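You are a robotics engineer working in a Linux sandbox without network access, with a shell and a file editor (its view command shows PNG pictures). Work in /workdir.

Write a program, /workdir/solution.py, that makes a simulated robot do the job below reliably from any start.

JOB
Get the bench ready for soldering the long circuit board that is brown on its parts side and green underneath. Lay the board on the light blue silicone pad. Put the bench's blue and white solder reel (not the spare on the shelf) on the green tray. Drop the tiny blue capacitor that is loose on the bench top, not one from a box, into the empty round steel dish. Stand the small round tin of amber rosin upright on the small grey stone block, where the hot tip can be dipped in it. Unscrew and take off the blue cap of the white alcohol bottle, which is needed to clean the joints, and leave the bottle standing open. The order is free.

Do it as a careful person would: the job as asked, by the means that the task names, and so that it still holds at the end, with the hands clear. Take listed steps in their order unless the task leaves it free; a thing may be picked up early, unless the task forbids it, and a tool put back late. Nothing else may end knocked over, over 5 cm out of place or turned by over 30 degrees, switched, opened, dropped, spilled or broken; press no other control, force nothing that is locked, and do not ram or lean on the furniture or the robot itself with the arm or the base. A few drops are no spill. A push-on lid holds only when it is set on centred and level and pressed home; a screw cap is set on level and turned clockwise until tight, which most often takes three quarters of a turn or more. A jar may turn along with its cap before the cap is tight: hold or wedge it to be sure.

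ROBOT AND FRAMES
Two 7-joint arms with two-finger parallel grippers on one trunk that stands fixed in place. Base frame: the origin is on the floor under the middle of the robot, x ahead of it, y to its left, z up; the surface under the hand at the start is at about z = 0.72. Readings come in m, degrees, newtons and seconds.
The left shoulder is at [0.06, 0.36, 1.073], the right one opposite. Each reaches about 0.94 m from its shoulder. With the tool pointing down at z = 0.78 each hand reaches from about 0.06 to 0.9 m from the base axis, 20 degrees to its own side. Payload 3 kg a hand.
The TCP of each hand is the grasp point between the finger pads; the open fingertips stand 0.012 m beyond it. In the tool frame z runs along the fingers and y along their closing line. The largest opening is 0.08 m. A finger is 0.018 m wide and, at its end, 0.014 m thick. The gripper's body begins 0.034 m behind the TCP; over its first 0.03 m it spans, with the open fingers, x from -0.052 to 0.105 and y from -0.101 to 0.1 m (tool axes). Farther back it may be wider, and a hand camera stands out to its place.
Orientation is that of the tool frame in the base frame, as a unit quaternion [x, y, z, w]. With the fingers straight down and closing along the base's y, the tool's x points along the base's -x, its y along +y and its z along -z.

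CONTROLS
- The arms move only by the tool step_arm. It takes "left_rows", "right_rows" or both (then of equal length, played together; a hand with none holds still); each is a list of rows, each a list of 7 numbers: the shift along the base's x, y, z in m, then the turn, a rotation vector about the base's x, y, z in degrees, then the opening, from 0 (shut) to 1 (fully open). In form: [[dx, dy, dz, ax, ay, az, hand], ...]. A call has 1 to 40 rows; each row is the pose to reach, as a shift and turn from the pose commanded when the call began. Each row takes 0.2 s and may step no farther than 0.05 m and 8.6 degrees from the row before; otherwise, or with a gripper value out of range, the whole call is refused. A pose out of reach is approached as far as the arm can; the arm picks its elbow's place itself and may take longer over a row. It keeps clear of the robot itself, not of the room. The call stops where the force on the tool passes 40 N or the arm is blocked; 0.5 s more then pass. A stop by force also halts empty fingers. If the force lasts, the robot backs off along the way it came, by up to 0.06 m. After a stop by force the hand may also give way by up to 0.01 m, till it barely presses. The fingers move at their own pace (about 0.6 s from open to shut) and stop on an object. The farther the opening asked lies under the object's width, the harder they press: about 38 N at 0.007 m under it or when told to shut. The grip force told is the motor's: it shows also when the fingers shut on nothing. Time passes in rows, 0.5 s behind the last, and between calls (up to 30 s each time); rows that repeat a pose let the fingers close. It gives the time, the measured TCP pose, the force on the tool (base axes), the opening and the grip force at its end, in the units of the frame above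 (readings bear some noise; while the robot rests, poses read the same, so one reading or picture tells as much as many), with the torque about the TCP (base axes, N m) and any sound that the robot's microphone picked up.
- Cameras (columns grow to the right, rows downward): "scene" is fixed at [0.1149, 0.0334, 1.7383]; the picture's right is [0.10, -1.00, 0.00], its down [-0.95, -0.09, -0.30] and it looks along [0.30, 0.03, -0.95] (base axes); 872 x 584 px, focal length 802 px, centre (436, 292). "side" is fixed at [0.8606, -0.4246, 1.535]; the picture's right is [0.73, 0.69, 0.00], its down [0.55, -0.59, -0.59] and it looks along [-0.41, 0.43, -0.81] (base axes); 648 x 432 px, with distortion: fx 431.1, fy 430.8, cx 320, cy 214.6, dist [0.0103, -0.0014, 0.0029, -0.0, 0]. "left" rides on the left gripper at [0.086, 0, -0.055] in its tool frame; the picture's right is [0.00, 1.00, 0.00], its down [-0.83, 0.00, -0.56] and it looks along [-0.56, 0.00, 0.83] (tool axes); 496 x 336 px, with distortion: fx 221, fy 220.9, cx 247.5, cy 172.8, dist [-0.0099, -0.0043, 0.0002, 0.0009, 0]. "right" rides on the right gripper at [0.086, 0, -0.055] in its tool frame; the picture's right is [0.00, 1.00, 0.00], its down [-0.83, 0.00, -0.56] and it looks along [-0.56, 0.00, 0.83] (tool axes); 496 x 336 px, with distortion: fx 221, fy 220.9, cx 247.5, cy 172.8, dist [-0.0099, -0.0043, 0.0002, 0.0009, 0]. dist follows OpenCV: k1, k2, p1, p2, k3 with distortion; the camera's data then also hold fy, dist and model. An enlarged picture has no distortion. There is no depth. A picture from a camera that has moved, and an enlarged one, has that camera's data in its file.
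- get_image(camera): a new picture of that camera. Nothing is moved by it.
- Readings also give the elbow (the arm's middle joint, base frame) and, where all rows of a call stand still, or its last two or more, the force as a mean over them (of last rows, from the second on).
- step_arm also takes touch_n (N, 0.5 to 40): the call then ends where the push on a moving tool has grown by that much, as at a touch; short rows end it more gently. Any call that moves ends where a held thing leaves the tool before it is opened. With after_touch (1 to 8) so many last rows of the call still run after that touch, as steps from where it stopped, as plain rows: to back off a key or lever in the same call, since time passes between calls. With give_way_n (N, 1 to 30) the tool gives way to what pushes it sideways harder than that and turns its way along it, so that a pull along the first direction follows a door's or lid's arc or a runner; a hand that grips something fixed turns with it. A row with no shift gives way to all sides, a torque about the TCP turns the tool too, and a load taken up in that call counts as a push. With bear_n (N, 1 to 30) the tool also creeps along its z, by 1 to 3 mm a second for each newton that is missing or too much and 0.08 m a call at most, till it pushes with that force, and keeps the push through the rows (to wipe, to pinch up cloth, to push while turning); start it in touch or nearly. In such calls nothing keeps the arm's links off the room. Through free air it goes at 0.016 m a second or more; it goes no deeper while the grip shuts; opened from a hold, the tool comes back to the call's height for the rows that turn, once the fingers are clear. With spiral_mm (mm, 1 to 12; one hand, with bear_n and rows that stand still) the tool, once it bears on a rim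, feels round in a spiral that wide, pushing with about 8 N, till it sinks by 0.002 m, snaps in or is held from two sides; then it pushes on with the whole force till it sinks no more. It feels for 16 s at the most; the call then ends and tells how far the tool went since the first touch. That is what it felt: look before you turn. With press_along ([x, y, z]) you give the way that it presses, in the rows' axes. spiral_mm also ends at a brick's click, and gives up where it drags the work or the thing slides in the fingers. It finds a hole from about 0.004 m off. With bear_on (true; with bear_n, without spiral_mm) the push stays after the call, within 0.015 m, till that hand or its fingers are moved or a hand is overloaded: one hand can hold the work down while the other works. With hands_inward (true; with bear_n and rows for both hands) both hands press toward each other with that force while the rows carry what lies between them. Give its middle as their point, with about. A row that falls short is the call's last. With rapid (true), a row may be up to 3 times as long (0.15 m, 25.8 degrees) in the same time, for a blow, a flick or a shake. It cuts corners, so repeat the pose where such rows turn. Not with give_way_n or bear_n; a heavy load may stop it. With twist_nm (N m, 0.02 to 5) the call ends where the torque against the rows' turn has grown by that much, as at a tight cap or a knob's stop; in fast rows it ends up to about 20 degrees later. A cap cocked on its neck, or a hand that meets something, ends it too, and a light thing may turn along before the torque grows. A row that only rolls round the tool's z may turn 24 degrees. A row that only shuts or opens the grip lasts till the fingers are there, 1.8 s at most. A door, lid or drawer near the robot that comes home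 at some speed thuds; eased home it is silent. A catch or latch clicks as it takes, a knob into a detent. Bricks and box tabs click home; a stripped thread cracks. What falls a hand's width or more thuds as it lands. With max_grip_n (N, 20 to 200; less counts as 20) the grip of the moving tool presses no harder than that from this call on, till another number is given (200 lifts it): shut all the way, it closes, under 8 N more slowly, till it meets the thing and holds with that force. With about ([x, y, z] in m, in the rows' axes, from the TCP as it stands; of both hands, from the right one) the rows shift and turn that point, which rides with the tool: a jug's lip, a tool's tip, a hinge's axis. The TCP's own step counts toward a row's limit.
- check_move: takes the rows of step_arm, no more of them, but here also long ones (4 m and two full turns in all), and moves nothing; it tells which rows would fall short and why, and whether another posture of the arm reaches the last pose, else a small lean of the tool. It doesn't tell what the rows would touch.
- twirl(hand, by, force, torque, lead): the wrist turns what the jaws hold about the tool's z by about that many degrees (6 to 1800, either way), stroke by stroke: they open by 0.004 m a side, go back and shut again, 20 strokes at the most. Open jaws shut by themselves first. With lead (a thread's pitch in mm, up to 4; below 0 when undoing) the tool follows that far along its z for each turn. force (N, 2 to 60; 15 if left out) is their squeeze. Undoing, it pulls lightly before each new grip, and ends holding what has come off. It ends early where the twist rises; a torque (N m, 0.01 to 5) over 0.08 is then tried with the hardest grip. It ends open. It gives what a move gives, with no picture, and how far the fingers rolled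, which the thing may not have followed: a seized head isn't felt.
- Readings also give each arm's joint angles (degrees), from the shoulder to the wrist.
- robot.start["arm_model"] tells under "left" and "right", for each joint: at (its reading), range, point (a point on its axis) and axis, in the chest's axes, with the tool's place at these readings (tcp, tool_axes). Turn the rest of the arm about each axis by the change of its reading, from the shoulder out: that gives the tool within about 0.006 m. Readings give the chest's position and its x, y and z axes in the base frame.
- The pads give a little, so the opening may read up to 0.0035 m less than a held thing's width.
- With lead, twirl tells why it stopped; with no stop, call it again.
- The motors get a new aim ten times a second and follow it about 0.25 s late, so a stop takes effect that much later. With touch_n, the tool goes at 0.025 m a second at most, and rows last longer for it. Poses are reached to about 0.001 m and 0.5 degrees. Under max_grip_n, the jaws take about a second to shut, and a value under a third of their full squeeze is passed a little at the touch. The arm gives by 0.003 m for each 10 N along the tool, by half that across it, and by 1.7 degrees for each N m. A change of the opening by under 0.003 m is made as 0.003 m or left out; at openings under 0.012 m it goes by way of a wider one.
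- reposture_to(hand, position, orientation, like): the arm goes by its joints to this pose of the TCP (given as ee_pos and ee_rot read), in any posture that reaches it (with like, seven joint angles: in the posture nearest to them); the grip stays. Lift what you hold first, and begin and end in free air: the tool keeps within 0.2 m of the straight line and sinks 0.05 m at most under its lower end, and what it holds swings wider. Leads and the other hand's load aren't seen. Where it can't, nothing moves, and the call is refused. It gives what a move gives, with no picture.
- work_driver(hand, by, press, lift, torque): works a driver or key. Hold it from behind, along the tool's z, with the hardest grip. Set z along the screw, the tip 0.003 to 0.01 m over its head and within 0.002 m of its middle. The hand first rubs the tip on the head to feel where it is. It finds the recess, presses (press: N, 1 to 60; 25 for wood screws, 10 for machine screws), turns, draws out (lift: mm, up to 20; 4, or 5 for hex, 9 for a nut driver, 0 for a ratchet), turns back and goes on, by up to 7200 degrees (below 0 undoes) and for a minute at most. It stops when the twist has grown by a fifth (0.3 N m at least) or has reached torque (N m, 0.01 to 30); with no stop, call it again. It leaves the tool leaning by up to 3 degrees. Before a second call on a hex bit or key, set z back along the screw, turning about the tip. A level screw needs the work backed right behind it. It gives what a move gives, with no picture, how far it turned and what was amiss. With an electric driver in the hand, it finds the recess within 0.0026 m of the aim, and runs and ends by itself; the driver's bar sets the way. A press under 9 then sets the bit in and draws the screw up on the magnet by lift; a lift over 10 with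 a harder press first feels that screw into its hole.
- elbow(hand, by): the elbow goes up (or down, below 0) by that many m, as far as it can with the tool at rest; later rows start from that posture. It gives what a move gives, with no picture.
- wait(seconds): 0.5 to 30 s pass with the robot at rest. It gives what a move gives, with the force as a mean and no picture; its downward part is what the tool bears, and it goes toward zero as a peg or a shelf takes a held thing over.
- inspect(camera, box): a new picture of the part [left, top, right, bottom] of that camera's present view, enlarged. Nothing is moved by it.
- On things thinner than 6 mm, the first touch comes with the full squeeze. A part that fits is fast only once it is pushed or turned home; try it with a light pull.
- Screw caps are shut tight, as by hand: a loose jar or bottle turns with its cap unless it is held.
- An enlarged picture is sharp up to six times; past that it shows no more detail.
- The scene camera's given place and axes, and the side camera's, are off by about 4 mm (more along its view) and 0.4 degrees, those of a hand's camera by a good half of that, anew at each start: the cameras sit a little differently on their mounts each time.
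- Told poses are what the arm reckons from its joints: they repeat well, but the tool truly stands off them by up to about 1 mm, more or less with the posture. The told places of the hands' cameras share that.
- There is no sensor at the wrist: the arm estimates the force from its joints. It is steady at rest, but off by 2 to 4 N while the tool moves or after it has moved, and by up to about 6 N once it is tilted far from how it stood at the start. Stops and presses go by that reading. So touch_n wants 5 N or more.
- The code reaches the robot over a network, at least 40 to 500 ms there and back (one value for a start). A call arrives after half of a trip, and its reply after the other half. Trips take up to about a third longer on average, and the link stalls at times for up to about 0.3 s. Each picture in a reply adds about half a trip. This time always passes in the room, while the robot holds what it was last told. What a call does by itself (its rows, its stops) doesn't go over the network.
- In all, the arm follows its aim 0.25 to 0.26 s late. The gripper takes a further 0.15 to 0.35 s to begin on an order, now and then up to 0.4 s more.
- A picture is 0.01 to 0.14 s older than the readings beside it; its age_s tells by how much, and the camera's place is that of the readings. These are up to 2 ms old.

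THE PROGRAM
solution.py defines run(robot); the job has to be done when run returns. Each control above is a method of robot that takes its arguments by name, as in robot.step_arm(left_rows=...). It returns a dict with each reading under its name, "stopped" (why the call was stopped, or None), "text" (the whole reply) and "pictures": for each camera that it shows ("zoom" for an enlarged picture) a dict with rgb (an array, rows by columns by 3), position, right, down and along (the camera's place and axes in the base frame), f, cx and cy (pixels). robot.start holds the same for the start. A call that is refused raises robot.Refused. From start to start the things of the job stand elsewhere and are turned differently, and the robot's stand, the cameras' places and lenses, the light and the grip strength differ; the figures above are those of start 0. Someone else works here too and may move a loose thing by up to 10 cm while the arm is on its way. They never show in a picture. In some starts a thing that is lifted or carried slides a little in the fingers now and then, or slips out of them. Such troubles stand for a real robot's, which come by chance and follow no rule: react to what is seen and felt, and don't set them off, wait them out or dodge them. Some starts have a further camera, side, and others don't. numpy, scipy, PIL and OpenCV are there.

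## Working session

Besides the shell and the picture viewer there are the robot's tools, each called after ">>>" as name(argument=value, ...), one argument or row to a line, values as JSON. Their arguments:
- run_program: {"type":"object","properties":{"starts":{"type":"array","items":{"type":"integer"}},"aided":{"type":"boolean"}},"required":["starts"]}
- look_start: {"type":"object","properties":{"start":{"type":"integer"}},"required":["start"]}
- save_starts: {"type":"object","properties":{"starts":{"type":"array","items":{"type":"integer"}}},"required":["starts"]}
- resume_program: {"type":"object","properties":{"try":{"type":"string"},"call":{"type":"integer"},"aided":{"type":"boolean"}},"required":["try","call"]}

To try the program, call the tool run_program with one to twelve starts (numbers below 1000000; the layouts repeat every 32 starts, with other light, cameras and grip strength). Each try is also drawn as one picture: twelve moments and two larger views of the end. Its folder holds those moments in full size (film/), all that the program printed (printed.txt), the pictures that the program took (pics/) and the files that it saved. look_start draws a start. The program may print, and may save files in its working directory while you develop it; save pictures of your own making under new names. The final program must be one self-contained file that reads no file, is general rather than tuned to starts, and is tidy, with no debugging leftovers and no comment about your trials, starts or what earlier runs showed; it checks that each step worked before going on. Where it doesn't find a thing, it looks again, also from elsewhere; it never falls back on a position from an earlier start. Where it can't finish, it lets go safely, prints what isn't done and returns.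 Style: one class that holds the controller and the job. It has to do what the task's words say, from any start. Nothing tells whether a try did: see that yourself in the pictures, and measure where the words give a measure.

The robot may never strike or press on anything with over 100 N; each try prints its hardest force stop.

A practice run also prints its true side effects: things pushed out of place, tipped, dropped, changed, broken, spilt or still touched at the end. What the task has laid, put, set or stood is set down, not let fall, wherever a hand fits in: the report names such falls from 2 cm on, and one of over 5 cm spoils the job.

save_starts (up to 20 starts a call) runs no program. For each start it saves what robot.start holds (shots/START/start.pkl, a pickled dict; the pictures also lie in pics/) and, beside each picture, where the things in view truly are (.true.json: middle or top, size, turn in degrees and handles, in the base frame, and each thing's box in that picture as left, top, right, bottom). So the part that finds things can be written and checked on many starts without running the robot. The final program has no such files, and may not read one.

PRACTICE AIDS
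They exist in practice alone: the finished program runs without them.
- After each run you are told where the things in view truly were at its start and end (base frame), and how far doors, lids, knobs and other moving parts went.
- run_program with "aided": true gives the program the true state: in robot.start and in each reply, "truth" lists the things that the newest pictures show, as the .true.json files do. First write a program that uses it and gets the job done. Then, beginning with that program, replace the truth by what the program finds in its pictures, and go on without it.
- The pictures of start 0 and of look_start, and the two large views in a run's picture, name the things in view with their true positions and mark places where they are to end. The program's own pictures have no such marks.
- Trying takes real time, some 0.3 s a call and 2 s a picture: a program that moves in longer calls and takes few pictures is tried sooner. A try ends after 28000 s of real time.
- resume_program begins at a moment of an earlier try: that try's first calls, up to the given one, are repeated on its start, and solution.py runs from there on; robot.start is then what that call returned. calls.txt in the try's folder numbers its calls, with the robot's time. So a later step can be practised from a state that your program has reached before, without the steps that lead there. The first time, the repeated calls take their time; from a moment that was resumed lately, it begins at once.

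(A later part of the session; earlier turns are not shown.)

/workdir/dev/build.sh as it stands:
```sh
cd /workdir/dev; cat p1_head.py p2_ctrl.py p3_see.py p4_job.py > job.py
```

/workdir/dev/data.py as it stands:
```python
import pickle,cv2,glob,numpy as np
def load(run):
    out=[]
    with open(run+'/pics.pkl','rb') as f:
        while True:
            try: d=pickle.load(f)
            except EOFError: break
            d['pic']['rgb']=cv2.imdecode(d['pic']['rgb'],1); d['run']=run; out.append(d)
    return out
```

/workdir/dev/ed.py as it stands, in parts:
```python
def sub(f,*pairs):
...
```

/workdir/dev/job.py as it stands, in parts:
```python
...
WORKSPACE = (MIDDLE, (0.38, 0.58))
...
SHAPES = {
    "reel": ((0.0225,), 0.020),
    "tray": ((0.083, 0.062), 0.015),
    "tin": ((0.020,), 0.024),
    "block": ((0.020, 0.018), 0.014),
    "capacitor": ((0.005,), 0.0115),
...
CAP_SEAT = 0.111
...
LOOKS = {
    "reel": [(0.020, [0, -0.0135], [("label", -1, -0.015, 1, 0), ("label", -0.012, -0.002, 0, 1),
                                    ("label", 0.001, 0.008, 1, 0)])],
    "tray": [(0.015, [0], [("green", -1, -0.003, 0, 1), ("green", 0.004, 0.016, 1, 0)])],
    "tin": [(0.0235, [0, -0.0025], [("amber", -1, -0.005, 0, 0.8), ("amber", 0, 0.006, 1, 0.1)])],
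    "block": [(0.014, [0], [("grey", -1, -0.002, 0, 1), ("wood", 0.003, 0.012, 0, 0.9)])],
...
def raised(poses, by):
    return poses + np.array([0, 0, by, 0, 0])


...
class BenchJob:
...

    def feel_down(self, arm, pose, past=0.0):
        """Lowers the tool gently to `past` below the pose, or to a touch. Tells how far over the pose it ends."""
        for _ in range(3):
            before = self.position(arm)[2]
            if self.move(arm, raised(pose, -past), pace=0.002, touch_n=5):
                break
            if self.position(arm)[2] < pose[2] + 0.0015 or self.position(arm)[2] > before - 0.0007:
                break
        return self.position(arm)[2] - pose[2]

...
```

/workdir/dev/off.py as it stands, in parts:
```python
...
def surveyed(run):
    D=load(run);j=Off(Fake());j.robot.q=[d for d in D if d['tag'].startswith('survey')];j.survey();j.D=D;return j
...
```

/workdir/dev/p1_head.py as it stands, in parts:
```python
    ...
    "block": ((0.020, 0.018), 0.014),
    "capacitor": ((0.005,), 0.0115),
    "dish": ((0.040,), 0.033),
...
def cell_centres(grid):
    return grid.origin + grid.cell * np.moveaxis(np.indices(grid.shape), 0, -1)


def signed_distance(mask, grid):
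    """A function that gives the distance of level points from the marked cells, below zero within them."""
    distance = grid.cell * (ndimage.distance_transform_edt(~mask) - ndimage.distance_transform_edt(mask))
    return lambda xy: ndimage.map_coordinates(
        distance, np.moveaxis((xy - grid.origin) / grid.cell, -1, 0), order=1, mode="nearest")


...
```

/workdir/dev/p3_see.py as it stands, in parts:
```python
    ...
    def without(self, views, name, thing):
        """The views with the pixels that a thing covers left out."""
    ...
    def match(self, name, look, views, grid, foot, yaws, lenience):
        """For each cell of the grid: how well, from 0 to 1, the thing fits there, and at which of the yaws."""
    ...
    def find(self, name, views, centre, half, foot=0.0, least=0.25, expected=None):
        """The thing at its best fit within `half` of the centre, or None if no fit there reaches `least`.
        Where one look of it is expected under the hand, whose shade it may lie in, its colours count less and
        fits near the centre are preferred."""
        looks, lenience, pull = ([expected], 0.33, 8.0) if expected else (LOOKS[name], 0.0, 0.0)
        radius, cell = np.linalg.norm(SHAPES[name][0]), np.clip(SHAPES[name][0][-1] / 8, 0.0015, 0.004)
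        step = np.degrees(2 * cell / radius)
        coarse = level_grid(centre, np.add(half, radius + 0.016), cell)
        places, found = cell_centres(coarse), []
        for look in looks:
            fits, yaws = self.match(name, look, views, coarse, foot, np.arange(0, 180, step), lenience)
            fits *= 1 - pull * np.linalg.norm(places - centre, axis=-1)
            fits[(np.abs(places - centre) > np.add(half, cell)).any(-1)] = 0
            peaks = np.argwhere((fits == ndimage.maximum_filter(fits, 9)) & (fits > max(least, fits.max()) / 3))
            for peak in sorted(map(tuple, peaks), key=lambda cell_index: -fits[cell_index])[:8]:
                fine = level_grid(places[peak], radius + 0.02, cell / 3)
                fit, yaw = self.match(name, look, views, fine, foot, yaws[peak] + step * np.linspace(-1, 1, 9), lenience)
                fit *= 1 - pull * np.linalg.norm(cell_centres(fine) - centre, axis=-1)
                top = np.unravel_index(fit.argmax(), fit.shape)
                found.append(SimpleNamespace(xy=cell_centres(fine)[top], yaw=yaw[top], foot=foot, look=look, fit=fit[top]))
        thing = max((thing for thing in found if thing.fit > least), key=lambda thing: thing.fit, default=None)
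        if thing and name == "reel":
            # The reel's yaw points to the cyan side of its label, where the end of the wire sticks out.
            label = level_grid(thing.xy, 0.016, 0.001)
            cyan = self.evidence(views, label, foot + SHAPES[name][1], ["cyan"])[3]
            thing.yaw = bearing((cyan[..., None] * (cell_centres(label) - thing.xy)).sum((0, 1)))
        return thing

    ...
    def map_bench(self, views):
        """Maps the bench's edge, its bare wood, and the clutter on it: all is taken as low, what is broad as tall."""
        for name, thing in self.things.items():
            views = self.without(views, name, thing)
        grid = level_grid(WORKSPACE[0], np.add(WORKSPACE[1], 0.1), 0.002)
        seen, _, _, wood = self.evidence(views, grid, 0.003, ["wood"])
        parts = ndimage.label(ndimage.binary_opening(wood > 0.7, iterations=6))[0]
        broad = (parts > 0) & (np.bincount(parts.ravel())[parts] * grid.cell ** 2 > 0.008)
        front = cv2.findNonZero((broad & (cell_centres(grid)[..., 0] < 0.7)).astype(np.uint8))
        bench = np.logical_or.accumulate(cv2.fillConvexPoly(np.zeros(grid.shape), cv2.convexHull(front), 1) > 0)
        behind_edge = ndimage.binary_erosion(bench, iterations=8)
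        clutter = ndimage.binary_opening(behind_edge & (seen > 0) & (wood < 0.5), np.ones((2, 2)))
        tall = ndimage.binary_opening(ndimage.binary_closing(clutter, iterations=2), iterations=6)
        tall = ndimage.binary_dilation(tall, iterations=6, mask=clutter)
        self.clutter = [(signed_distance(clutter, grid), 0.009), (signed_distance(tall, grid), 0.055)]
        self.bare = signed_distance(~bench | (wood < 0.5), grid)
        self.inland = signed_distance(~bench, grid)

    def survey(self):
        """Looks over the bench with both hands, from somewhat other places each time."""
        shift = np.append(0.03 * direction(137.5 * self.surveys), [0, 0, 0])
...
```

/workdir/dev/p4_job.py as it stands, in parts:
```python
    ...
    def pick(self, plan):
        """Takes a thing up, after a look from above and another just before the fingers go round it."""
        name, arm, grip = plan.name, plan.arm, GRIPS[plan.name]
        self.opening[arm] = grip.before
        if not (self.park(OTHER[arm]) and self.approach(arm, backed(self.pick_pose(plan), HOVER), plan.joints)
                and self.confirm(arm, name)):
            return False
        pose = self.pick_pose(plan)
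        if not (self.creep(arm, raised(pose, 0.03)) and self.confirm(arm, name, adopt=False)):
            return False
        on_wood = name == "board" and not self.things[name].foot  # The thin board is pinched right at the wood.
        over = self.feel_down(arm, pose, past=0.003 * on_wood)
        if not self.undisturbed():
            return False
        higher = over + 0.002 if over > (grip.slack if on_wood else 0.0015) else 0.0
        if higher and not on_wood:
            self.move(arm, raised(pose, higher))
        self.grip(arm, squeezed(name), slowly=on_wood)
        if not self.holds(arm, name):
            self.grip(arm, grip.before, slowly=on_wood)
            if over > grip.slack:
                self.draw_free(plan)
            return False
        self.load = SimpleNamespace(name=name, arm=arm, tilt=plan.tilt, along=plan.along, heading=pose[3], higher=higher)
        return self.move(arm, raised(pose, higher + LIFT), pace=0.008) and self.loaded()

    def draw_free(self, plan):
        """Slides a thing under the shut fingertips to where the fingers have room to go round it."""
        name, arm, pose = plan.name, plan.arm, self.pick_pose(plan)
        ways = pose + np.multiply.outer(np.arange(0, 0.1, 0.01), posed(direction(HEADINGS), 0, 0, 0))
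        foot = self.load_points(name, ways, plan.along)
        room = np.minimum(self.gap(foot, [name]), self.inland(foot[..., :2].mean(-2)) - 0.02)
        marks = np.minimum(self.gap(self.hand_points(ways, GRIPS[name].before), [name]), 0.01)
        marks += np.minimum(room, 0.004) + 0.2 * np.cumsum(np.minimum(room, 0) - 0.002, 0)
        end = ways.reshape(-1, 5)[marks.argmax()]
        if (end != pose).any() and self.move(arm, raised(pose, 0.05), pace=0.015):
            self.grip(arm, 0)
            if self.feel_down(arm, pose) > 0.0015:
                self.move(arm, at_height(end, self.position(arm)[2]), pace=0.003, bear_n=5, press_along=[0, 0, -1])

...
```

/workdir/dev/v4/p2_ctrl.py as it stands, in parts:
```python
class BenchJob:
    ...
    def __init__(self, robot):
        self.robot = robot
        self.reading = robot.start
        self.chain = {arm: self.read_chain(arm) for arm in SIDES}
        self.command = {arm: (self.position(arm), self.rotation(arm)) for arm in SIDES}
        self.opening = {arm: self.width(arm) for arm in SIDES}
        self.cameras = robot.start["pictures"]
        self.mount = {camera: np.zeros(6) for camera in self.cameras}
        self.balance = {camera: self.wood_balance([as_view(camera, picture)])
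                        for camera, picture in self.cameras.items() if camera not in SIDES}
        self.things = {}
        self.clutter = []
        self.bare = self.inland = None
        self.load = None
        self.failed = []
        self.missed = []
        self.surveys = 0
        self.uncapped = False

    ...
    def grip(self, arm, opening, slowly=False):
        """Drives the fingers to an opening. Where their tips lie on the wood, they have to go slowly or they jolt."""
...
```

```bash
cd /workdir/dev; cat > o5.py <<'E'
"""false fits when the true things are hidden"""
from off import *
for run in sys.argv[1:]:
    try: j=surveyed(run)
    except Exception as e: print(run,'skip',repr(e)[:60]);continue
    v=j.views
    for n,t in j.things.items(): v=j.without(v,n,t)
    out=[]
    for n,foot in [(n,0) for n in SHAPES]+[('cap',CAP_SEAT)]:
        f=j.find(n,v,*WORKSPACE,foot,least=0.14)
        if f: out.append('%s%s %.2f@%.2f,%.2f c%.0f'%(n[:4],'^'*bool(foot)+'_'*(f.look==LOOKS['capacitor'][1]),f.fit,*f.xy,1000*j.clutter[0][0](f.xy[None])[0]))
    print(run[-3:],*out,sep=' | ',flush=True)
E
(python o5.py ../runs/021_* > /tmp/a.txt &  python o5.py ../runs/022_* > /tmp/b.txt; wait); cat /tmp/a.txt /tmp/b.txt
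```

```text
165 | tray 0.15@0.49,-0.22 c151 | tin 0.15@0.27,-0.45 c376 | capa_ 0.20@0.88,0.30 c-6 | dish 0.17@0.94,-0.38 c-23 | boar 0.17@0.49,-0.26 c153 | bott 0.17@0.32,0.58 c146
166 | capa_ 0.32@0.81,0.23 c-5 | dish 0.16@0.90,-0.45 c-25 | boar 0.14@0.45,-0.32 c153 | bott 0.18@0.68,0.58 c171 | cap^ 0.15@1.00,0.59 c136
170 | capa_ 0.23@0.80,0.21 c-5 | dish 0.15@0.96,0.52 c98 | boar 0.15@0.33,-0.52 c288 | bott 0.20@0.67,0.52 c138
172 | bloc 0.15@0.69,-0.26 c98 | capa_ 0.18@0.79,0.11 c-6 | boar 0.16@0.36,-0.39 c153 | bott 0.21@0.80,-0.54 c-36
174 | tin 0.18@0.83,0.44 c15 | capa_ 0.28@0.82,0.22 c-5 | boar 0.17@0.34,-0.52 c288 | bott 0.21@0.67,0.58 c184
176 | capa_ 0.21@0.81,0.17 c-6 | dish 0.14@0.85,-0.51 c-24 | boar 0.14@0.41,-0.36 c152 | bott 0.19@0.70,0.51 c156
177 | tin 0.23@0.54,0.53 c162 | bloc 0.16@0.42,-0.06 c190 | capa_ 0.21@0.86,0.25 c-6 | dish 0.16@0.94,-0.43 c-23 | boar 0.16@0.49,-0.33 c154 | bott 0.17@0.24,0.47 c142 | cap^ 0.15@0.47,-0.22 c160
178 | capa_ 0.19@0.89,0.23 c-8 | dish 0.16@0.91,-0.45 c-23 | boar 0.18@0.91,-0.07 c36 | bott 0.20@0.69,0.53 c121
179 | capa_ 0.23@0.84,0.27 c-7 | dish 0.18@0.96,-0.40 c-23 | boar 0.15@0.51,-0.30 c155 | bott 0.20@0.27,0.48 c132
180 | boar 0.19@1.01,0.42 c81 | bott 0.20@0.79,0.57 c160
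183 | capa_ 0.17@0.92,0.14 c-8 | dish 0.15@0.92,-0.54 c-24 | boar 0.18@0.93,-0.16 c36 | bott 0.20@0.80,0.53 c183
184 | tin 0.19@0.24,-0.45 c371 | capa_ 0.24@0.87,0.19 c-6 | dish 0.15@0.90,-0.50 c-25 | boar 0.18@0.47,-0.33 c153 | bott 0.29@0.67,0.54 c193
192 | tin 0.20@0.82,0.47 c12 | capa_ 0.23@0.87,0.25 c-8 | dish 0.15@0.94,-0.43 c-24 | boar 0.20@0.91,-0.05 c36 | bott 0.14@0.31,0.56 c185
193 | tin 0.17@0.77,0.43 c12 | capa_ 0.22@0.80,0.26 c-7 | dish 0.16@0.87,-0.43 c-23 | boar 0.17@0.87,-0.05 c36 | bott 0.19@0.68,0.54 c87
194 | tin 0.17@0.86,0.48 c13 | capa_ 0.21@0.90,0.26 c-6 | dish 0.16@0.93,-0.42 c-22 | boar 0.17@0.92,-0.05 c37 | bott 0.18@0.70,0.54 c108
195 | dish 0.16@1.01,0.45 c-7 | boar 0.19@0.90,-0.29 c24 | bott 0.22@0.38,0.56 c108
196 | capa_ 0.22@0.78,0.18 c-7 | dish 0.16@0.85,-0.50 c-23 | boar 0.16@0.41,-0.36 c152 | bott 0.22@0.67,0.52 c136
199 | bloc 0.14@0.94,-0.58 c-6 | capa_ 0.17@0.86,0.14 c-6 | dish 0.14@0.93,-0.37 c-35 | boar 0.15@0.30,-0.51 c288 | bott 0.22@0.89,-0.51 c-25
200 | bloc 0.14@0.47,-0.17 c181 | capa_ 0.26@0.86,0.24 c-6 | dish 0.16@0.93,-0.45 c-23 | boar 0.16@0.49,-0.31 c156 | bott 0.22@0.64,0.56 c163
201 | tin 0.15@0.91,0.35 c18 | bloc 0.15@0.95,-0.58 c-27 | capa_ 0.16@0.93,0.13 c-8 | dish 0.16@0.94,-0.38 c-35 | boar 0.15@0.91,-0.52 c-43 | bott 0.28@0.81,0.52 c188
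203 | tin 0.16@0.80,0.47 c15 | capa_ 0.20@0.80,0.25 c-6 | dish 0.16@0.93,-0.43 c-24 | boar 0.16@0.48,-0.33 c153 | bott 0.16@0.68,0.59 c162
205 | capa_ 0.14@0.87,0.11 c-6 | dish 0.15@0.90,-0.40 c-36 | boar 0.15@0.26,-0.49 c289 | bott 0.23@0.85,-0.53 c-27
209 | tin 0.16@0.81,0.46 c16 | capa_ 0.14@0.86,0.25 c-8 | dish 0.16@0.94,-0.43 c-23 | boar 0.17@0.49,-0.33 c153 | bott 0.20@0.66,0.58 c171
216 | capa_ 0.22@0.87,0.19 c-6 | dish 0.14@0.90,-0.50 c-23 | boar 0.18@0.47,-0.33 c153 | bott 0.25@0.67,0.54 c192
```

```bash
cd /workdir/dev; python - <<'E'
from ed import sub
sub('p2_ctrl.py',("self.bare = self.inland = None","self.bare = self.inland = self.foreign = None"))
sub('p3_see.py',
('''        fits near the centre are preferred."""
''','''        fits near the centre are preferred. A fit on the clutter that was there from the start counts half."""
'''),
('''                fit *= 1 - pull * np.linalg.norm(cell_centres(fine) - centre, axis=-1)
''','''                fit *= 1 - pull * np.linalg.norm(cell_centres(fine) - centre, axis=-1)
                if self.foreign:
                    fit[self.foreign(cell_centres(fine)) < 0] /= 2
'''),
('''        self.inland = signed_distance(~bench, grid)
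''','''        self.inland = signed_distance(~bench, grid)
        if not self.foreign and len(self.things) == len(SHAPES):
            self.foreign = signed_distance(clutter | ~bench, grid)
'''))
sub('p4_job.py',
('''            if over > grip.slack:
                self.draw_free(plan)''','''            if name == "board" and over > grip.slack:
                self.draw_free(plan)'''),
('"""Slides a thing under the shut fingertips','"""Slides a flat thing under the shut fingertips'))
E
sh build.sh; cat > o6.py <<'E'
"""later surveys against the first one's clutter"""
from off import *
for run in sys.argv[1:]:
    j=surveyed(run);print(run[-3:],'first',*['%s%.0f'%(n[:4],1000*j.foreign(t.xy[None])[0]) for n,t in j.things.items() if j.foreign(t.xy[None])[0]<0.008])
    v=j.views
    for n,t in j.things.items(): v=j.without(v,n,t)
    f=j.find('capacitor',v,*WORKSPACE,0,least=0.1);print('    false capacitor',f and round(f.fit,2))
    last=[d['tag'] for d in j.D if d['tag'].startswith('survey')][-1];j.robot.q=[d for d in j.D if d['tag']==last];j.survey()
    print('    last',*['%s%s %.2f'%(n[:4],'^'*bool(t.foot),getattr(t,'fit',0)) for n,t in j.things.items()],flush=True)
E
(python o6.py ../runs/021_start{166,174,184,177} > /tmp/a.txt &  python o6.py ../runs/022_start{200,201,216,192} > /tmp/b.txt; wait); cat /tmp/a.txt /tmp/b.txt
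```

```text
166 first
    false capacitor 0.16
    last cap 0.64 bott 0.44 pad 0.40 boar^ 0.71 tray 0.70 reel^ 0.90 bloc 0.83 tin^ 0.77 dish 0.75 capa^ 0.49
174 first boar8
    false capacitor 0.14
    last cap 0.87 bott 0.49 pad 0.37 boar^ 0.75 tray 0.70 reel^ 0.91 bloc 0.90 tin^ 0.76 dish 0.73 capa^ 0.73
184 first
    false capacitor 0.12
    last cap 0.50 bott 0.40 pad 0.40 boar^ 0.71 tray 0.70 reel^ 0.85 bloc 0.66 tin^ 0.65 dish 0.64 capa^ 0.63
177 first
    false capacitor 0.11
    last cap 0.78 bott 0.38 pad 0.44 boar^ 0.71 tray 0.66 reel^ 0.84 bloc 0.52 tin^ 0.68 dish 0.70 capa^ 0.68
200 first
    false capacitor 0.13
    last cap 0.84 bott 0.48 pad 0.38 boar^ 0.69 tray 0.67 reel^ 0.87 bloc 0.91 tin^ 0.79 dish 0.78 capa^ 0.59
201 first
    false capacitor None
    last cap 0.82 bott 0.48 pad 0.48 boar^ 0.82 tray 0.69 reel^ 0.93 bloc 0.90 tin^ 0.74 dish 0.78 capa^ 0.69
216 first
    false capacitor 0.11
    last cap 0.82 bott 0.45 pad 0.36 boar^ 0.79 tray 0.69 reel^ 0.85 bloc 0.66 tin^ 0.65 dish 0.66 capa^ 0.72
192 first
    false capacitor 0.11
    last cap 0.90 bott 0.52 pad 0.44 boar^ 0.81 tray 0.67 reel^ 0.94 bloc 0.90 tin^ 0.80 dish 0.85 capa^ 0.67
```

```bash
cd /workdir; for r in 251 228 242; do echo == $r; grep -n "DRAW board" -B22 runs/037_start$r/log.txt | sed 's/ q [-0-9 ]*/ /; s/; the commanded pose.*//; s/^[0-9]*-//' | grep -v "survey[0-9]\|WATCH\|inspect" | cut -c1-210 | head -42; done; echo; grep -n "^## FAILED boar l t0 a0.00 297" -B28 runs/037_start235/log.txt | sed 's/ q [-0-9 ]*/ /; s/; the commanded pose.*//; s/^[0-9]*-//' | cut -c1-200
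```

```text
== 251
265 484 step l 5 [0.4741, -0.2646, 0.8172] F [0.6, -0.7, 0.2] w 0.0622 0 
## CONFIRM board True 0.28/17.4 moved 17.1
267 488 step l 7 [0.4873, -0.2752, 0.7624] F [0.6, -1.2, 0.0] w 0.0622 0 
## CONFIRM board True 0.22/35.0 moved 17.7
269 491 step l 18 [0.4873, -0.2752, 0.7544] F [0.9, -2.0, 0.9] w 0.0622 0 TOUCH row 7 
270 492 step l 14 [0.4871, -0.2763, 0.7548] F [0.0, -0.4, 0.6] w 0.0622 0 TOUCH row 3 
272 496 step l 15 [0.4873, -0.2748, 0.7547] F [-0.1, -1.7, -0.5] w 0.0403 0 
      * solder reel [0.468, -0.315, 0.732] 23.0 0
273 500 step l 15 [0.4873, -0.2748, 0.7547] F [-0.2, -1.8, -0.3] w 0.0622 0 
      * solder reel [0.46, -0.326, 0.732] 23.0 0
274 501 step l 3 [0.4875, -0.2749, 0.7822] F [-0.7, -0.4, -0.6] w 0.0622 0 
275 504 step l 3 [0.4874, -0.275, 0.782] F [-0.9, -0.4, -0.9] w 0.0 30 
276 508 step l 21 [0.4878, -0.2753, 0.7496] F [0.7, -0.5, 0.4] w 0.0 30 TOUCH row 19
      * green control board [0.443, -0.242, 0.743] -35.0 0
277 510 step l 10 [0.4879, -0.2755, 0.7496] F [-0.1, -0.6, 0.1] w 0.0 30 TOUCH row 3 
278 512 step l 8 [0.5072, -0.2762, 0.7493] F [-1.3, -0.4, 4.3] w 0.0 30 
      * green control board [0.462, -0.243, 0.743] -35.0 0
386:## DRAW board from z 23 [20. -1. -5.]
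-
## CONFIRM board True 0.77/2.0 moved 2.1
394 714 step l 7 [0.4667, -0.2195, 0.7621] F [0.3, 0.1, -0.4] w 0.0624 0 
## CONFIRM board True 0.66/2.0 moved 0.0
396 718 step l 18 [0.4665, -0.2207, 0.7476] F [0.2, -0.5, 0.1] w 0.0624 0 TOUCH row 11
397 719 step l 11 [0.4669, -0.2207, 0.7475] F [-0.4, 0.3, 1.7] w 0.0624 0 TOUCH row 3 
399 723 step l 15 [0.466, -0.2198, 0.7471] F [-0.1, -1.1, -0.4] w 0.0405 0 
400 727 step l 13 [0.466, -0.2198, 0.7471] F [-0.2, -1.1, -0.5] w 0.0624 0 
      * solder reel [0.462, -0.326, 0.732] 22.0 0
      * green tray [0.452, -0.327, 0.727] -7.0 0
401 728 step l 4 [0.4665, -0.2188, 0.7814] F [0.6, -0.4, -1.1] w 0.0624 0 
402 730 step l 3 [0.4665, -0.2188, 0.7815] F [0.6, -0.5, -1.1] w 0.0 29 
403 735 step l 21 [0.4664, -0.2188, 0.743] F [-0.3, -1.0, 2.6] w 0.0 29 
404 736 step l 6 [0.4666, -0.2192, 0.743] F [0.3, -0.3, -0.2] w 0.0 30 TOUCH row 3 
405 738 step l 7 [0.4667, -0.2192, 0.7429] F [0.0, -0.2, -0.2] w 0.0 30 TOUCH row 3 
406 743 step l 21 [0.5257, -0.2196, 0.7428] F [-1.1, 0.5, 5.4] w 0.0 30 
      * green control board [0.545, -0.223, 0.728] -10.0 0
407 745 step l 8 [0.5459, -0.22, 0.743] F [-1.0, -0.6, 4.5] w 0.0 30 
      * green control board [0.565, -0.223, 0.728] -10.0 0
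553:## DRAW board from z 15 [80. -0. -4.]
== 228
## CONFIRM board True 0.37/13.6 moved 14.0
445 702 step r 7 [0.7048, -0.2722, 0.7615] F [0.3, 0.3, -0.8] w 0.0617 0 
## CONFIRM board True 0.25/18.4 moved 6.7
447 705 step r 18 [0.7052, -0.2725, 0.7471] F [-0.6, 0.9, 0.4] w 0.0617 0 TOUCH row 10
448 706 step r 11 [0.7055, -0.2719, 0.7474] F [0.2, 0.1, 0.2] w 0.0617 0 TOUCH row 3 
450 711 step r 15 [0.7049, -0.2724, 0.7473] F [-1.0, 0.5, 0.6] w 0.0435 20 
451 714 step r 13 [0.7049, -0.2724, 0.7473] F [-1.0, 0.4, 0.6] w 0.0625 0 
452 715 step r 4 [0.7043, -0.2724, 0.782] F [-0.5, 0.5, -0.9] w 0.0625 0 
453 717 step r 3 [0.7043, -0.2724, 0.782] F [-0.5, 0.6, -1.0] w 0.0 33 
454 721 step r 21 [0.705, -0.2724, 0.754] F [-1.0, 0.6, 0.2] w 0.0 33 TOUCH row 18
      * green control board [0.638, -0.294, 0.753] -157.0 15
      * solder reel [0.645, -0.321, 0.732] 90.0 0
      * green tray [0.67, -0.312, 0.727] 30.0 0
455 722 step r 13 [0.7045, -0.2727, 0.754] F [-0.5, 0.8, 0.4] w 0.0 34 TOUCH row 3 
456 725 step r 12 [0.6914, -0.2471, 0.7539] F [0.9, -1.5, 5.1] w 0.0 33 
      * green control board [0.624, -0.269, 0.753] -156.0 15
      * solder reel [0.631, -0.297, 0.732] 91.0 0
      * green tray [0.657, -0.287, 0.727] 31.0 0
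656:## DRAW board from z 15 [-13.  25.   7.]
-
487 768 step r 5 [0.5891, -0.2849, 0.817] F [-0.4, 2.2, 0.3] w 0.0617 0 
## CONFIRM board True 0.40/7.5 moved 2.3
489 772 step r 7 [0.5912, -0.2848, 0.762] F [-0.3, 0.1, -0.6] w 0.0617 0 
## CONFIRM board True 0.31/10.8 moved 3.3
491 774 step r 18 [0.5912, -0.285, 0.7549] F [0.1, 0.4, 0.3] w 0.0617 0 TOUCH row 6 
492 775 step r 14 [0.5917, -0.2849, 0.7545] F [-1.3, 1.1, 0.6] w 0.0617 0 TOUCH row 3 
494 779 step r 15 [0.5917, -0.285, 0.7545] F [-1.4, 0.7, 0.5] w 0.0398 0 
      * green control board [0.621, -0.266, 0.747] -159.0 10
      * solder reel [0.63, -0.293, 0.732] 88.0 0
495 783 step r 15 [0.5917, -0.285, 0.7545] F [-1.4, 0.7, 0.5] w 0.0617 0 
      * solder reel [0.632, -0.298, 0.732] 92.0 0
496 784 step r 3 [0.5903, -0.2843, 0.782] F [-0.6, 0.6, -0.9] w 0.0617 0 
497 786 step r 3 [0.5904, -0.2843, 0.782] F [-0.6, 0.6, -0.9] w 0.0 33 
498 789 step r 21 [0.591, -0.2841, 0.764] F [-0.5, 0.6, 2.5] w 0.0 33 TOUCH row 11
499 790 step r 18 [0.5911, -0.2841, 0.7639] F [0.1, 0.2, 0.8] w 0.0 33 TOUCH row 3 
500 794 step r 21 [0.5757, -0.2268, 0.7459] F [-0.7, -0.2, 6.5] w 0.0 34 
      * green control board [0.607, -0.211, 0.728] -149.0 0
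      * solder reel [0.632, -0.296, 0.732] 92.0 0
714:## DRAW board from z 22 [-16.  58.  -9.]
-
555 880 step l 5 [0.5903, -0.22, 0.8167] F [0.4, 0.2, 0.1] w 0.0628 0 
## CONFIRM board True 0.56/0.8 moved 0.0
== 242
361 730 step l 5 [0.483, -0.2048, 0.8179] F [0.1, -1.0, -1.2] w 0.0629 0 
## CONFIRM board True 0.25/19.1 moved 18.8
363 735 step l 7 [0.4996, -0.2134, 0.7621] F [-1.4, -0.7, 0.6] w 0.0629 0 
## ## CONFIRM board True 0.17/27.7 moved 9.0
365 738 step l 18 [0.5011, -0.214, 0.7553] F [-0.4, -2.3, 1.5] w 0.0628 0 TOUCH row 7 
366 739 step l 15 [0.5007, -0.2132, 0.7551] F [0.4, -0.5, -0.3] w 0.0628 0 TOUCH row 4 
368 744 step l 15 [0.5, -0.2131, 0.7551] F [0.3, -0.8, 0.9] w 0.0398 0 
      * solder reel [0.467, -0.276, 0.732] -95.0 0
369 748 step l 15 [0.5, -0.2131, 0.7551] F [0.1, -0.8, 0.8] w 0.0618 0 
      * solder reel [0.465, -0.28, 0.732] -95.0 0
370 750 step l 3 [0.4981, -0.214, 0.7818] F [-1.4, -0.8, 0.2] w 0.0618 0 
371 752 step l 3 [0.4981, -0.214, 0.7818] F [-1.4, -0.9, 0.2] w 0.0 26 
372 756 step l 21 [0.4985, -0.2147, 0.7499] F [-2.4, -0.6, 0.1] w 0.0 27 TOUCH row 19
      * green control board [0.448, -0.187, 0.743] -28.0 0
373 758 step l 10 [0.4982, -0.2145, 0.7499] F [-0.5, -0.4, 0.0] w 0.0 27 TOUCH row 3 
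374 760 step l 5 [0.5057, -0.2075, 0.7495] F [-0.6, -2.5, 5.1] w 0.0 26 
      * green control board [0.455, -0.18, 0.742] -28.0 1
510:## DRAW board from z 23 [ 6.  6. -6.]

58 inspect right survey1 1.43 times
59 100 repo r 0 [0.6984, -0.2196, 1.1401] F [0.4, -0.7, 0.8] w 0.0799 0 
60 inspect right survey1 1.42 times
61 inspect right survey1 1.43 times
62 102 repo r 0 [0.4579, -0.0996, 1.1197] F [-1.3, 0.8, 0.3] w 0.0799 0 
63 inspect right survey1 1.42 times
64 inspect right survey1 1.43 times
65 105 repo r 0 [0.5179, -0.2602, 1.1402] F [-0.7, 0.4, 0.9] w 0.0799 0 
66 inspect right survey1 1.42 times
67 inspect right survey1 1.43 times
## SURVEY cap^ 0.68/0.8 bott 0.00/0.8 pad 0.92/1.9 boar 0.68/0.8 tray 0.72/1.5 reel 0.61/3.4 bloc 0.61/1.4 tin 0.73/1.5 dish 0.81/0.7 capa 0.65/2.5
## PLAN boar l t0 a0.00 297>265 m-0.7
68 121 repo r 0 [0.3299, -0.5995, 1.1003] F [-0.7, -1.1, -0.9] w 0.0799 0 
69 124 repo l 0 [0.4243, 0.1249, 0.9993] F [1.8, 1.4, 0.3] w 0.0576 0 
70 126 step l 6 [0.4242, 0.1256, 0.8554] F [0.8, -0.9, 0.4] w 0.0616 0 
71 inspect scene watch 1.00 times
WATCH True cap:scene:0.95/5.7 dish:scene:0.70/6.0
72 129 step l 5 [0.4241, 0.1253, 0.8179] F [1.2, -1.2, 0.2] w 0.0616 0 
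73 inspect left sight board 1.06 times
## CONFIRM board True 0.74/1.9 moved 1.0
74 132 step l 7 [0.4231, 0.1253, 0.7629] F [0.6, -1.3, 0.9] w 0.0616 0 
75 inspect left sight board 0.95 times
## CONFIRM board True 0.67/1.9 moved 0.0
76 137 step l 18 [0.4235, 0.1252, 0.7325] F [2.0, -1.0, 1.2] w 0.0616 0 TOUCH row 18
77 inspect scene watch 1.00 times
WATCH True cap:scene:0.94/5.7 dish:scene:0.70/6.1
78 141 step l 15 [0.4235, 0.1252, 0.7325] F [2.0, -1.0, -0.2] w 0.0488 37 
79 142 step l 5 [0.423, 0.1255, 0.7569] F [2.5, 0.1, -0.8] w 0.0391 0 stopped in row 4 (left hand): the held thing left the tool
99:## FAILED boar l t0 a0.00 297>265 m-0.7
```

```bash
cd /workdir; cat > dev/bl.py <<'E'
import sys,glob,re
for r in sorted(glob.glob('/workdir/runs/0[1-9]*/log.txt')):
    L=open(r).read().split('\n');cur=None;out=[]
    for i,l in enumerate(L):
        m=re.match(r'## PLAN (\w+) (\w) t\d+ a(\S+)',l)
        if m: cur=m.groups();got=False
        if cur and cur[0]=='boar':
            m=re.match(r'(\d+) \d+ step \w \d+ \[\S+ \S+ (\S+)\] F \[.*?\] w (\S+) (\d+) q',l)
            if m and not got and 0.045<float(m[3])<0.054 and int(m[4])>8: got=True;out.append('%.1f/%.1f%s'%(1000*(float(m[2])-.732),1000*float(m[3]),'' if float(cur[2])==0 else 'a'))
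            if 'left the tool' in l and not any('DROP' in x for x in L[i:i+8]): out.append('LOST@'+l.split()[0])
    if out: print(r.split('/')[3],*out)
E
python dev/bl.py | column -c 200; grep -l "left the tool" runs/0*/log.txt | wc -l; sed -n 1,3p runs/032_start251/calls.txt | cut -c1-200
```

```text
21
1 2.3 s reposture_to
2 5.9 s reposture_to
3 6.2 s inspectbash: column: command not found
Exception ignored on flushing sys.stdout:
BrokenPipeError: [Errno 32] Broken pipe
```

```bash
cd /workdir; python dev/bl.py | sed 's/_start/:/' | paste -sd'|' | fold -w 4000; echo; for f in $(grep -l "left the tool" runs/0*/log.txt); do awk -v f=$f '/## PLAN/{p=$3} /left the tool/{printf "%s:%s@%s ", substr(f,6,12),p,$1}' $f; done; echo; grep -n "PLAN boar" -A22 runs/036_start235/log.txt | sed 's/ q [-0-9 ]*/ /; s/; the commanded pose.*//; s/^[0-9]*-//' | grep -v "inspect\|WATCH"| cut -c1-160 | head -20
```

```text
010:102 0.7/48.9|010:108 0.5/49.0a|010:113 0.3/48.8|010:5 0.9/48.6a|011:106 0.3/48.8|011:110 0.3/48.8|011:112 0.4/48.8|011:114 0.6/48.6 LOST@104 0.3/48.6 LOST@141 0.5/48.6 LOST@180 0.2/48.6|011:115 1.0/48.6|011:116 0.7/48.8a|011:117 0.5/48.7|011:118 0.3/48.6|011:119 0.2/48.7|011:120 0.0/48.6 LOST@56 0.1/48.6a|014:118 0.5/49.0a|016:132 0.4/48.9|016:139 0.6/48.8|016:143 0.5/48.6|016:153 1.0/48.8|016:154 0.8/48.8a|016:155 0.2/48.7a|016:156 0.6/48.8a|016:157 0.6/48.6|016:158 1.2/48.7|016:159 0.7/48.6a|021:165 0.3/48.8a|021:166 0.7/48.7|021:170 0.3/48.7 LOST@68 0.1/49.0a 0.2/48.7|021:172 -0.4/48.7a|021:174 0.3/48.8|021:176 0.5/48.8 LOST@124 0.5/48.8a|021:177 0.5/48.9|021:178 0.4/48.9|021:179 0.2/48.6|021:180 0.3/48.8a|021:183 0.6/48.8|021:184 0.3/49.0a|022:192 -0.6/48.8|022:193 0.5/48.8|022:194 -0.2/48.9|022:195 0.4/48.8|022:196 0.4/49.0|022:199 0.2/48.9|022:200 0.3/48.8|022:201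 -0.4/48.8a|022:203 0.4/48.8|022:205 0.0/48.9|022:209 0.8/48.6|022:216 0.6/48.7a|025:231 0.0/48.8|025:233 -0.3/49.0a|025:238 -0.2/48.8|025:242 0.4/48.8|034:251 0.8/48.8a|036:228 0.5/48.8 0.7/48.8 LOST@108|036:235 0.3/48.8 0.3/49.0a 0.4/48.1a|036:242 0.5/48.8 0.6/48.8 0.8/48.8a|036:246 0.4/48.7 0.2/48.1|036:249 0.7/48.7|036:251 0.4/48.8 0.6/48.8 0.8/48.8a 0.6/48.6a|037:228 0.5/48.8 3.4/48.8a 2.9/49.0a 0.8/48.8|037:235 0.5/48.8 LOST@79 0.2/48.8 15.2/48.8a 0.5/47.2 0.3/47.9|037:242 0.6/48.8 0.7/48.8a 0.9/49.0 3.0/49.0a|037:246 0.4/48.7 0.4/48.7a 0.3/48.7a 0.1/49.0a|037:249 0.6/48.7 0.8/48.7a 0.7/48.7a 0.7/48.7a|037:251 0.5/48.8a 3.2/48.6a LOST@316 0.4/48.1a LOST@360 0.5/48.8 0.6/46.7a

008_start2/l:@90 008_start4/l:@95 009_start113:@94 010_start113:tin@94 011_start112:tin@56 011_start114:boar@104 011_start114:boar@141 011_start114:boar@180 011_start120:boar@56 011_start120:tin@175 018_start139:@4 019_start157:@30 020_start157:@103 021_start170:boar@68 021_start176:tin@62 021_start176:boar@124 021_start184:tin@111 022_start195:tin@85 029_start231:@110 030_start242:@485 031_start242:@73 034_start251:@1 036_start228:boar@108 037_start235:boar@79 037_start235:capa@489 037_start235:tin@757 037_start251:boar@316 037_start251:boar@360 
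79:## PLAN boar l t0 a0.00 297>265 m-0.7
68 118 repo r 0 [0.3296, -0.5998, 1.1005] F [-1.0, -0.5, 0.5] w 0.0799 0 
69 121 repo l 0 [0.424, 0.1243, 0.9997] F [2.2, 0.4, -0.1] w 0.0347 0 
70 123 step l 6 [0.4245, 0.126, 0.8553] F [1.1, -0.3, -0.7] w 0.0617 0 
72 126 step l 5 [0.4242, 0.126, 0.818] F [1.4, 0.3, 0.0] w 0.0617 0 
## CONFIRM board True 0.74/1.9 moved 1.0
74 129 step l 7 [0.4231, 0.126, 0.7621] F [0.8, -0.1, -0.1] w 0.0617 0 
## CONFIRM board True 0.67/1.9 moved 0.0
76 134 step l 18 [0.4233, 0.1257, 0.7323] F [1.1, -0.3, -1.2] w 0.0617 0 stops so far: 1, the hardest at 40 N stopped in row 18 (left hand): the force on the to
78 137 step l 15 [0.4233, 0.1257, 0.7323] F [1.0, 0.0, -1.3] w 0.0488 37 stops so far: 1, the hardest at 40 N
79 139 step l 5 [0.4228, 0.1254, 0.7585] F [1.0, -0.2, -0.6] w 0.0488 37 stops so far: 1, the hardest at 40 N
      * green control board [0.423, 0.124, 0.754] -62.0 0
80 142 step l 12 [0.4271, -0.077, 0.7587] F [0.7, 0.7, -0.5] w 0.0538 0 stops so far: 1, the hardest at 40 N
      * green control board [0.42, -0.062, 0.735] -96.0 5
81 144 step l 2 [0.4272, -0.0768, 0.7587] F [0.6, 0.7, -0.9] w 0.0398 0 stops so far: 1, the hardest at 40 N
## DROP board h27 (0.735, 5)
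82 146 wait r 0 [0.33, -0.6, 1.1002] F [0.3, -1.0, -1.0] w 0.0799 0 stops so far: 1, the hardest at 40 N
-
130:## PLAN boar r t0 a0.02 83>85 m-1.5
109 188 repo r 0 [0.4215, -0.042, 0.9995] F [-0.7, -0.2, -0.3] w 0.0799 0 stops so far: 1, the hardest at 40 N
```

```bash
cd /workdir/dev; python - <<'E'
from ed import sub
sub('p2_ctrl.py',("def feel_down(self, arm, pose, past=0.0):","def feel_down(self, arm, pose, past=0.0, pace=0.002):"),
("raised(pose, -past), pace=0.002, touch_n=5)","raised(pose, -past), pace=pace, touch_n=5)"))
sub('p4_job.py',("over = self.feel_down(arm, pose, past=0.003 * on_wood)","over = self.feel_down(arm, pose, past=0.003, pace=0.0012) if on_wood else self.feel_down(arm, pose)"))
E
sh build.sh; mkdir -p v5; cp p?_*.py job.py v5/; cp job.py ../solution.py; cd ..; python -c "import ast;ast.parse(open('solution.py').read())"; awk 'length>121' solution.py; wc -l solution.py; grep -n "open(\|pickle\|truth" solution.py
```

```text
                found.append(SimpleNamespace(xy=cell_centres(fine)[top], yaw=yaw[top], foot=foot, look=look, fit=fit[top]))
        relief = np.max([top * (beside < margins) for beside, top, _ in self.obstacles(cell_centres(grid), [load.name])], 0)
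                self.load = SimpleNamespace(name="cap", arm=arm, tilt=TURN_TILT, along=CAP_ALONG, heading=middle, higher=0)
1229 solution.py
```

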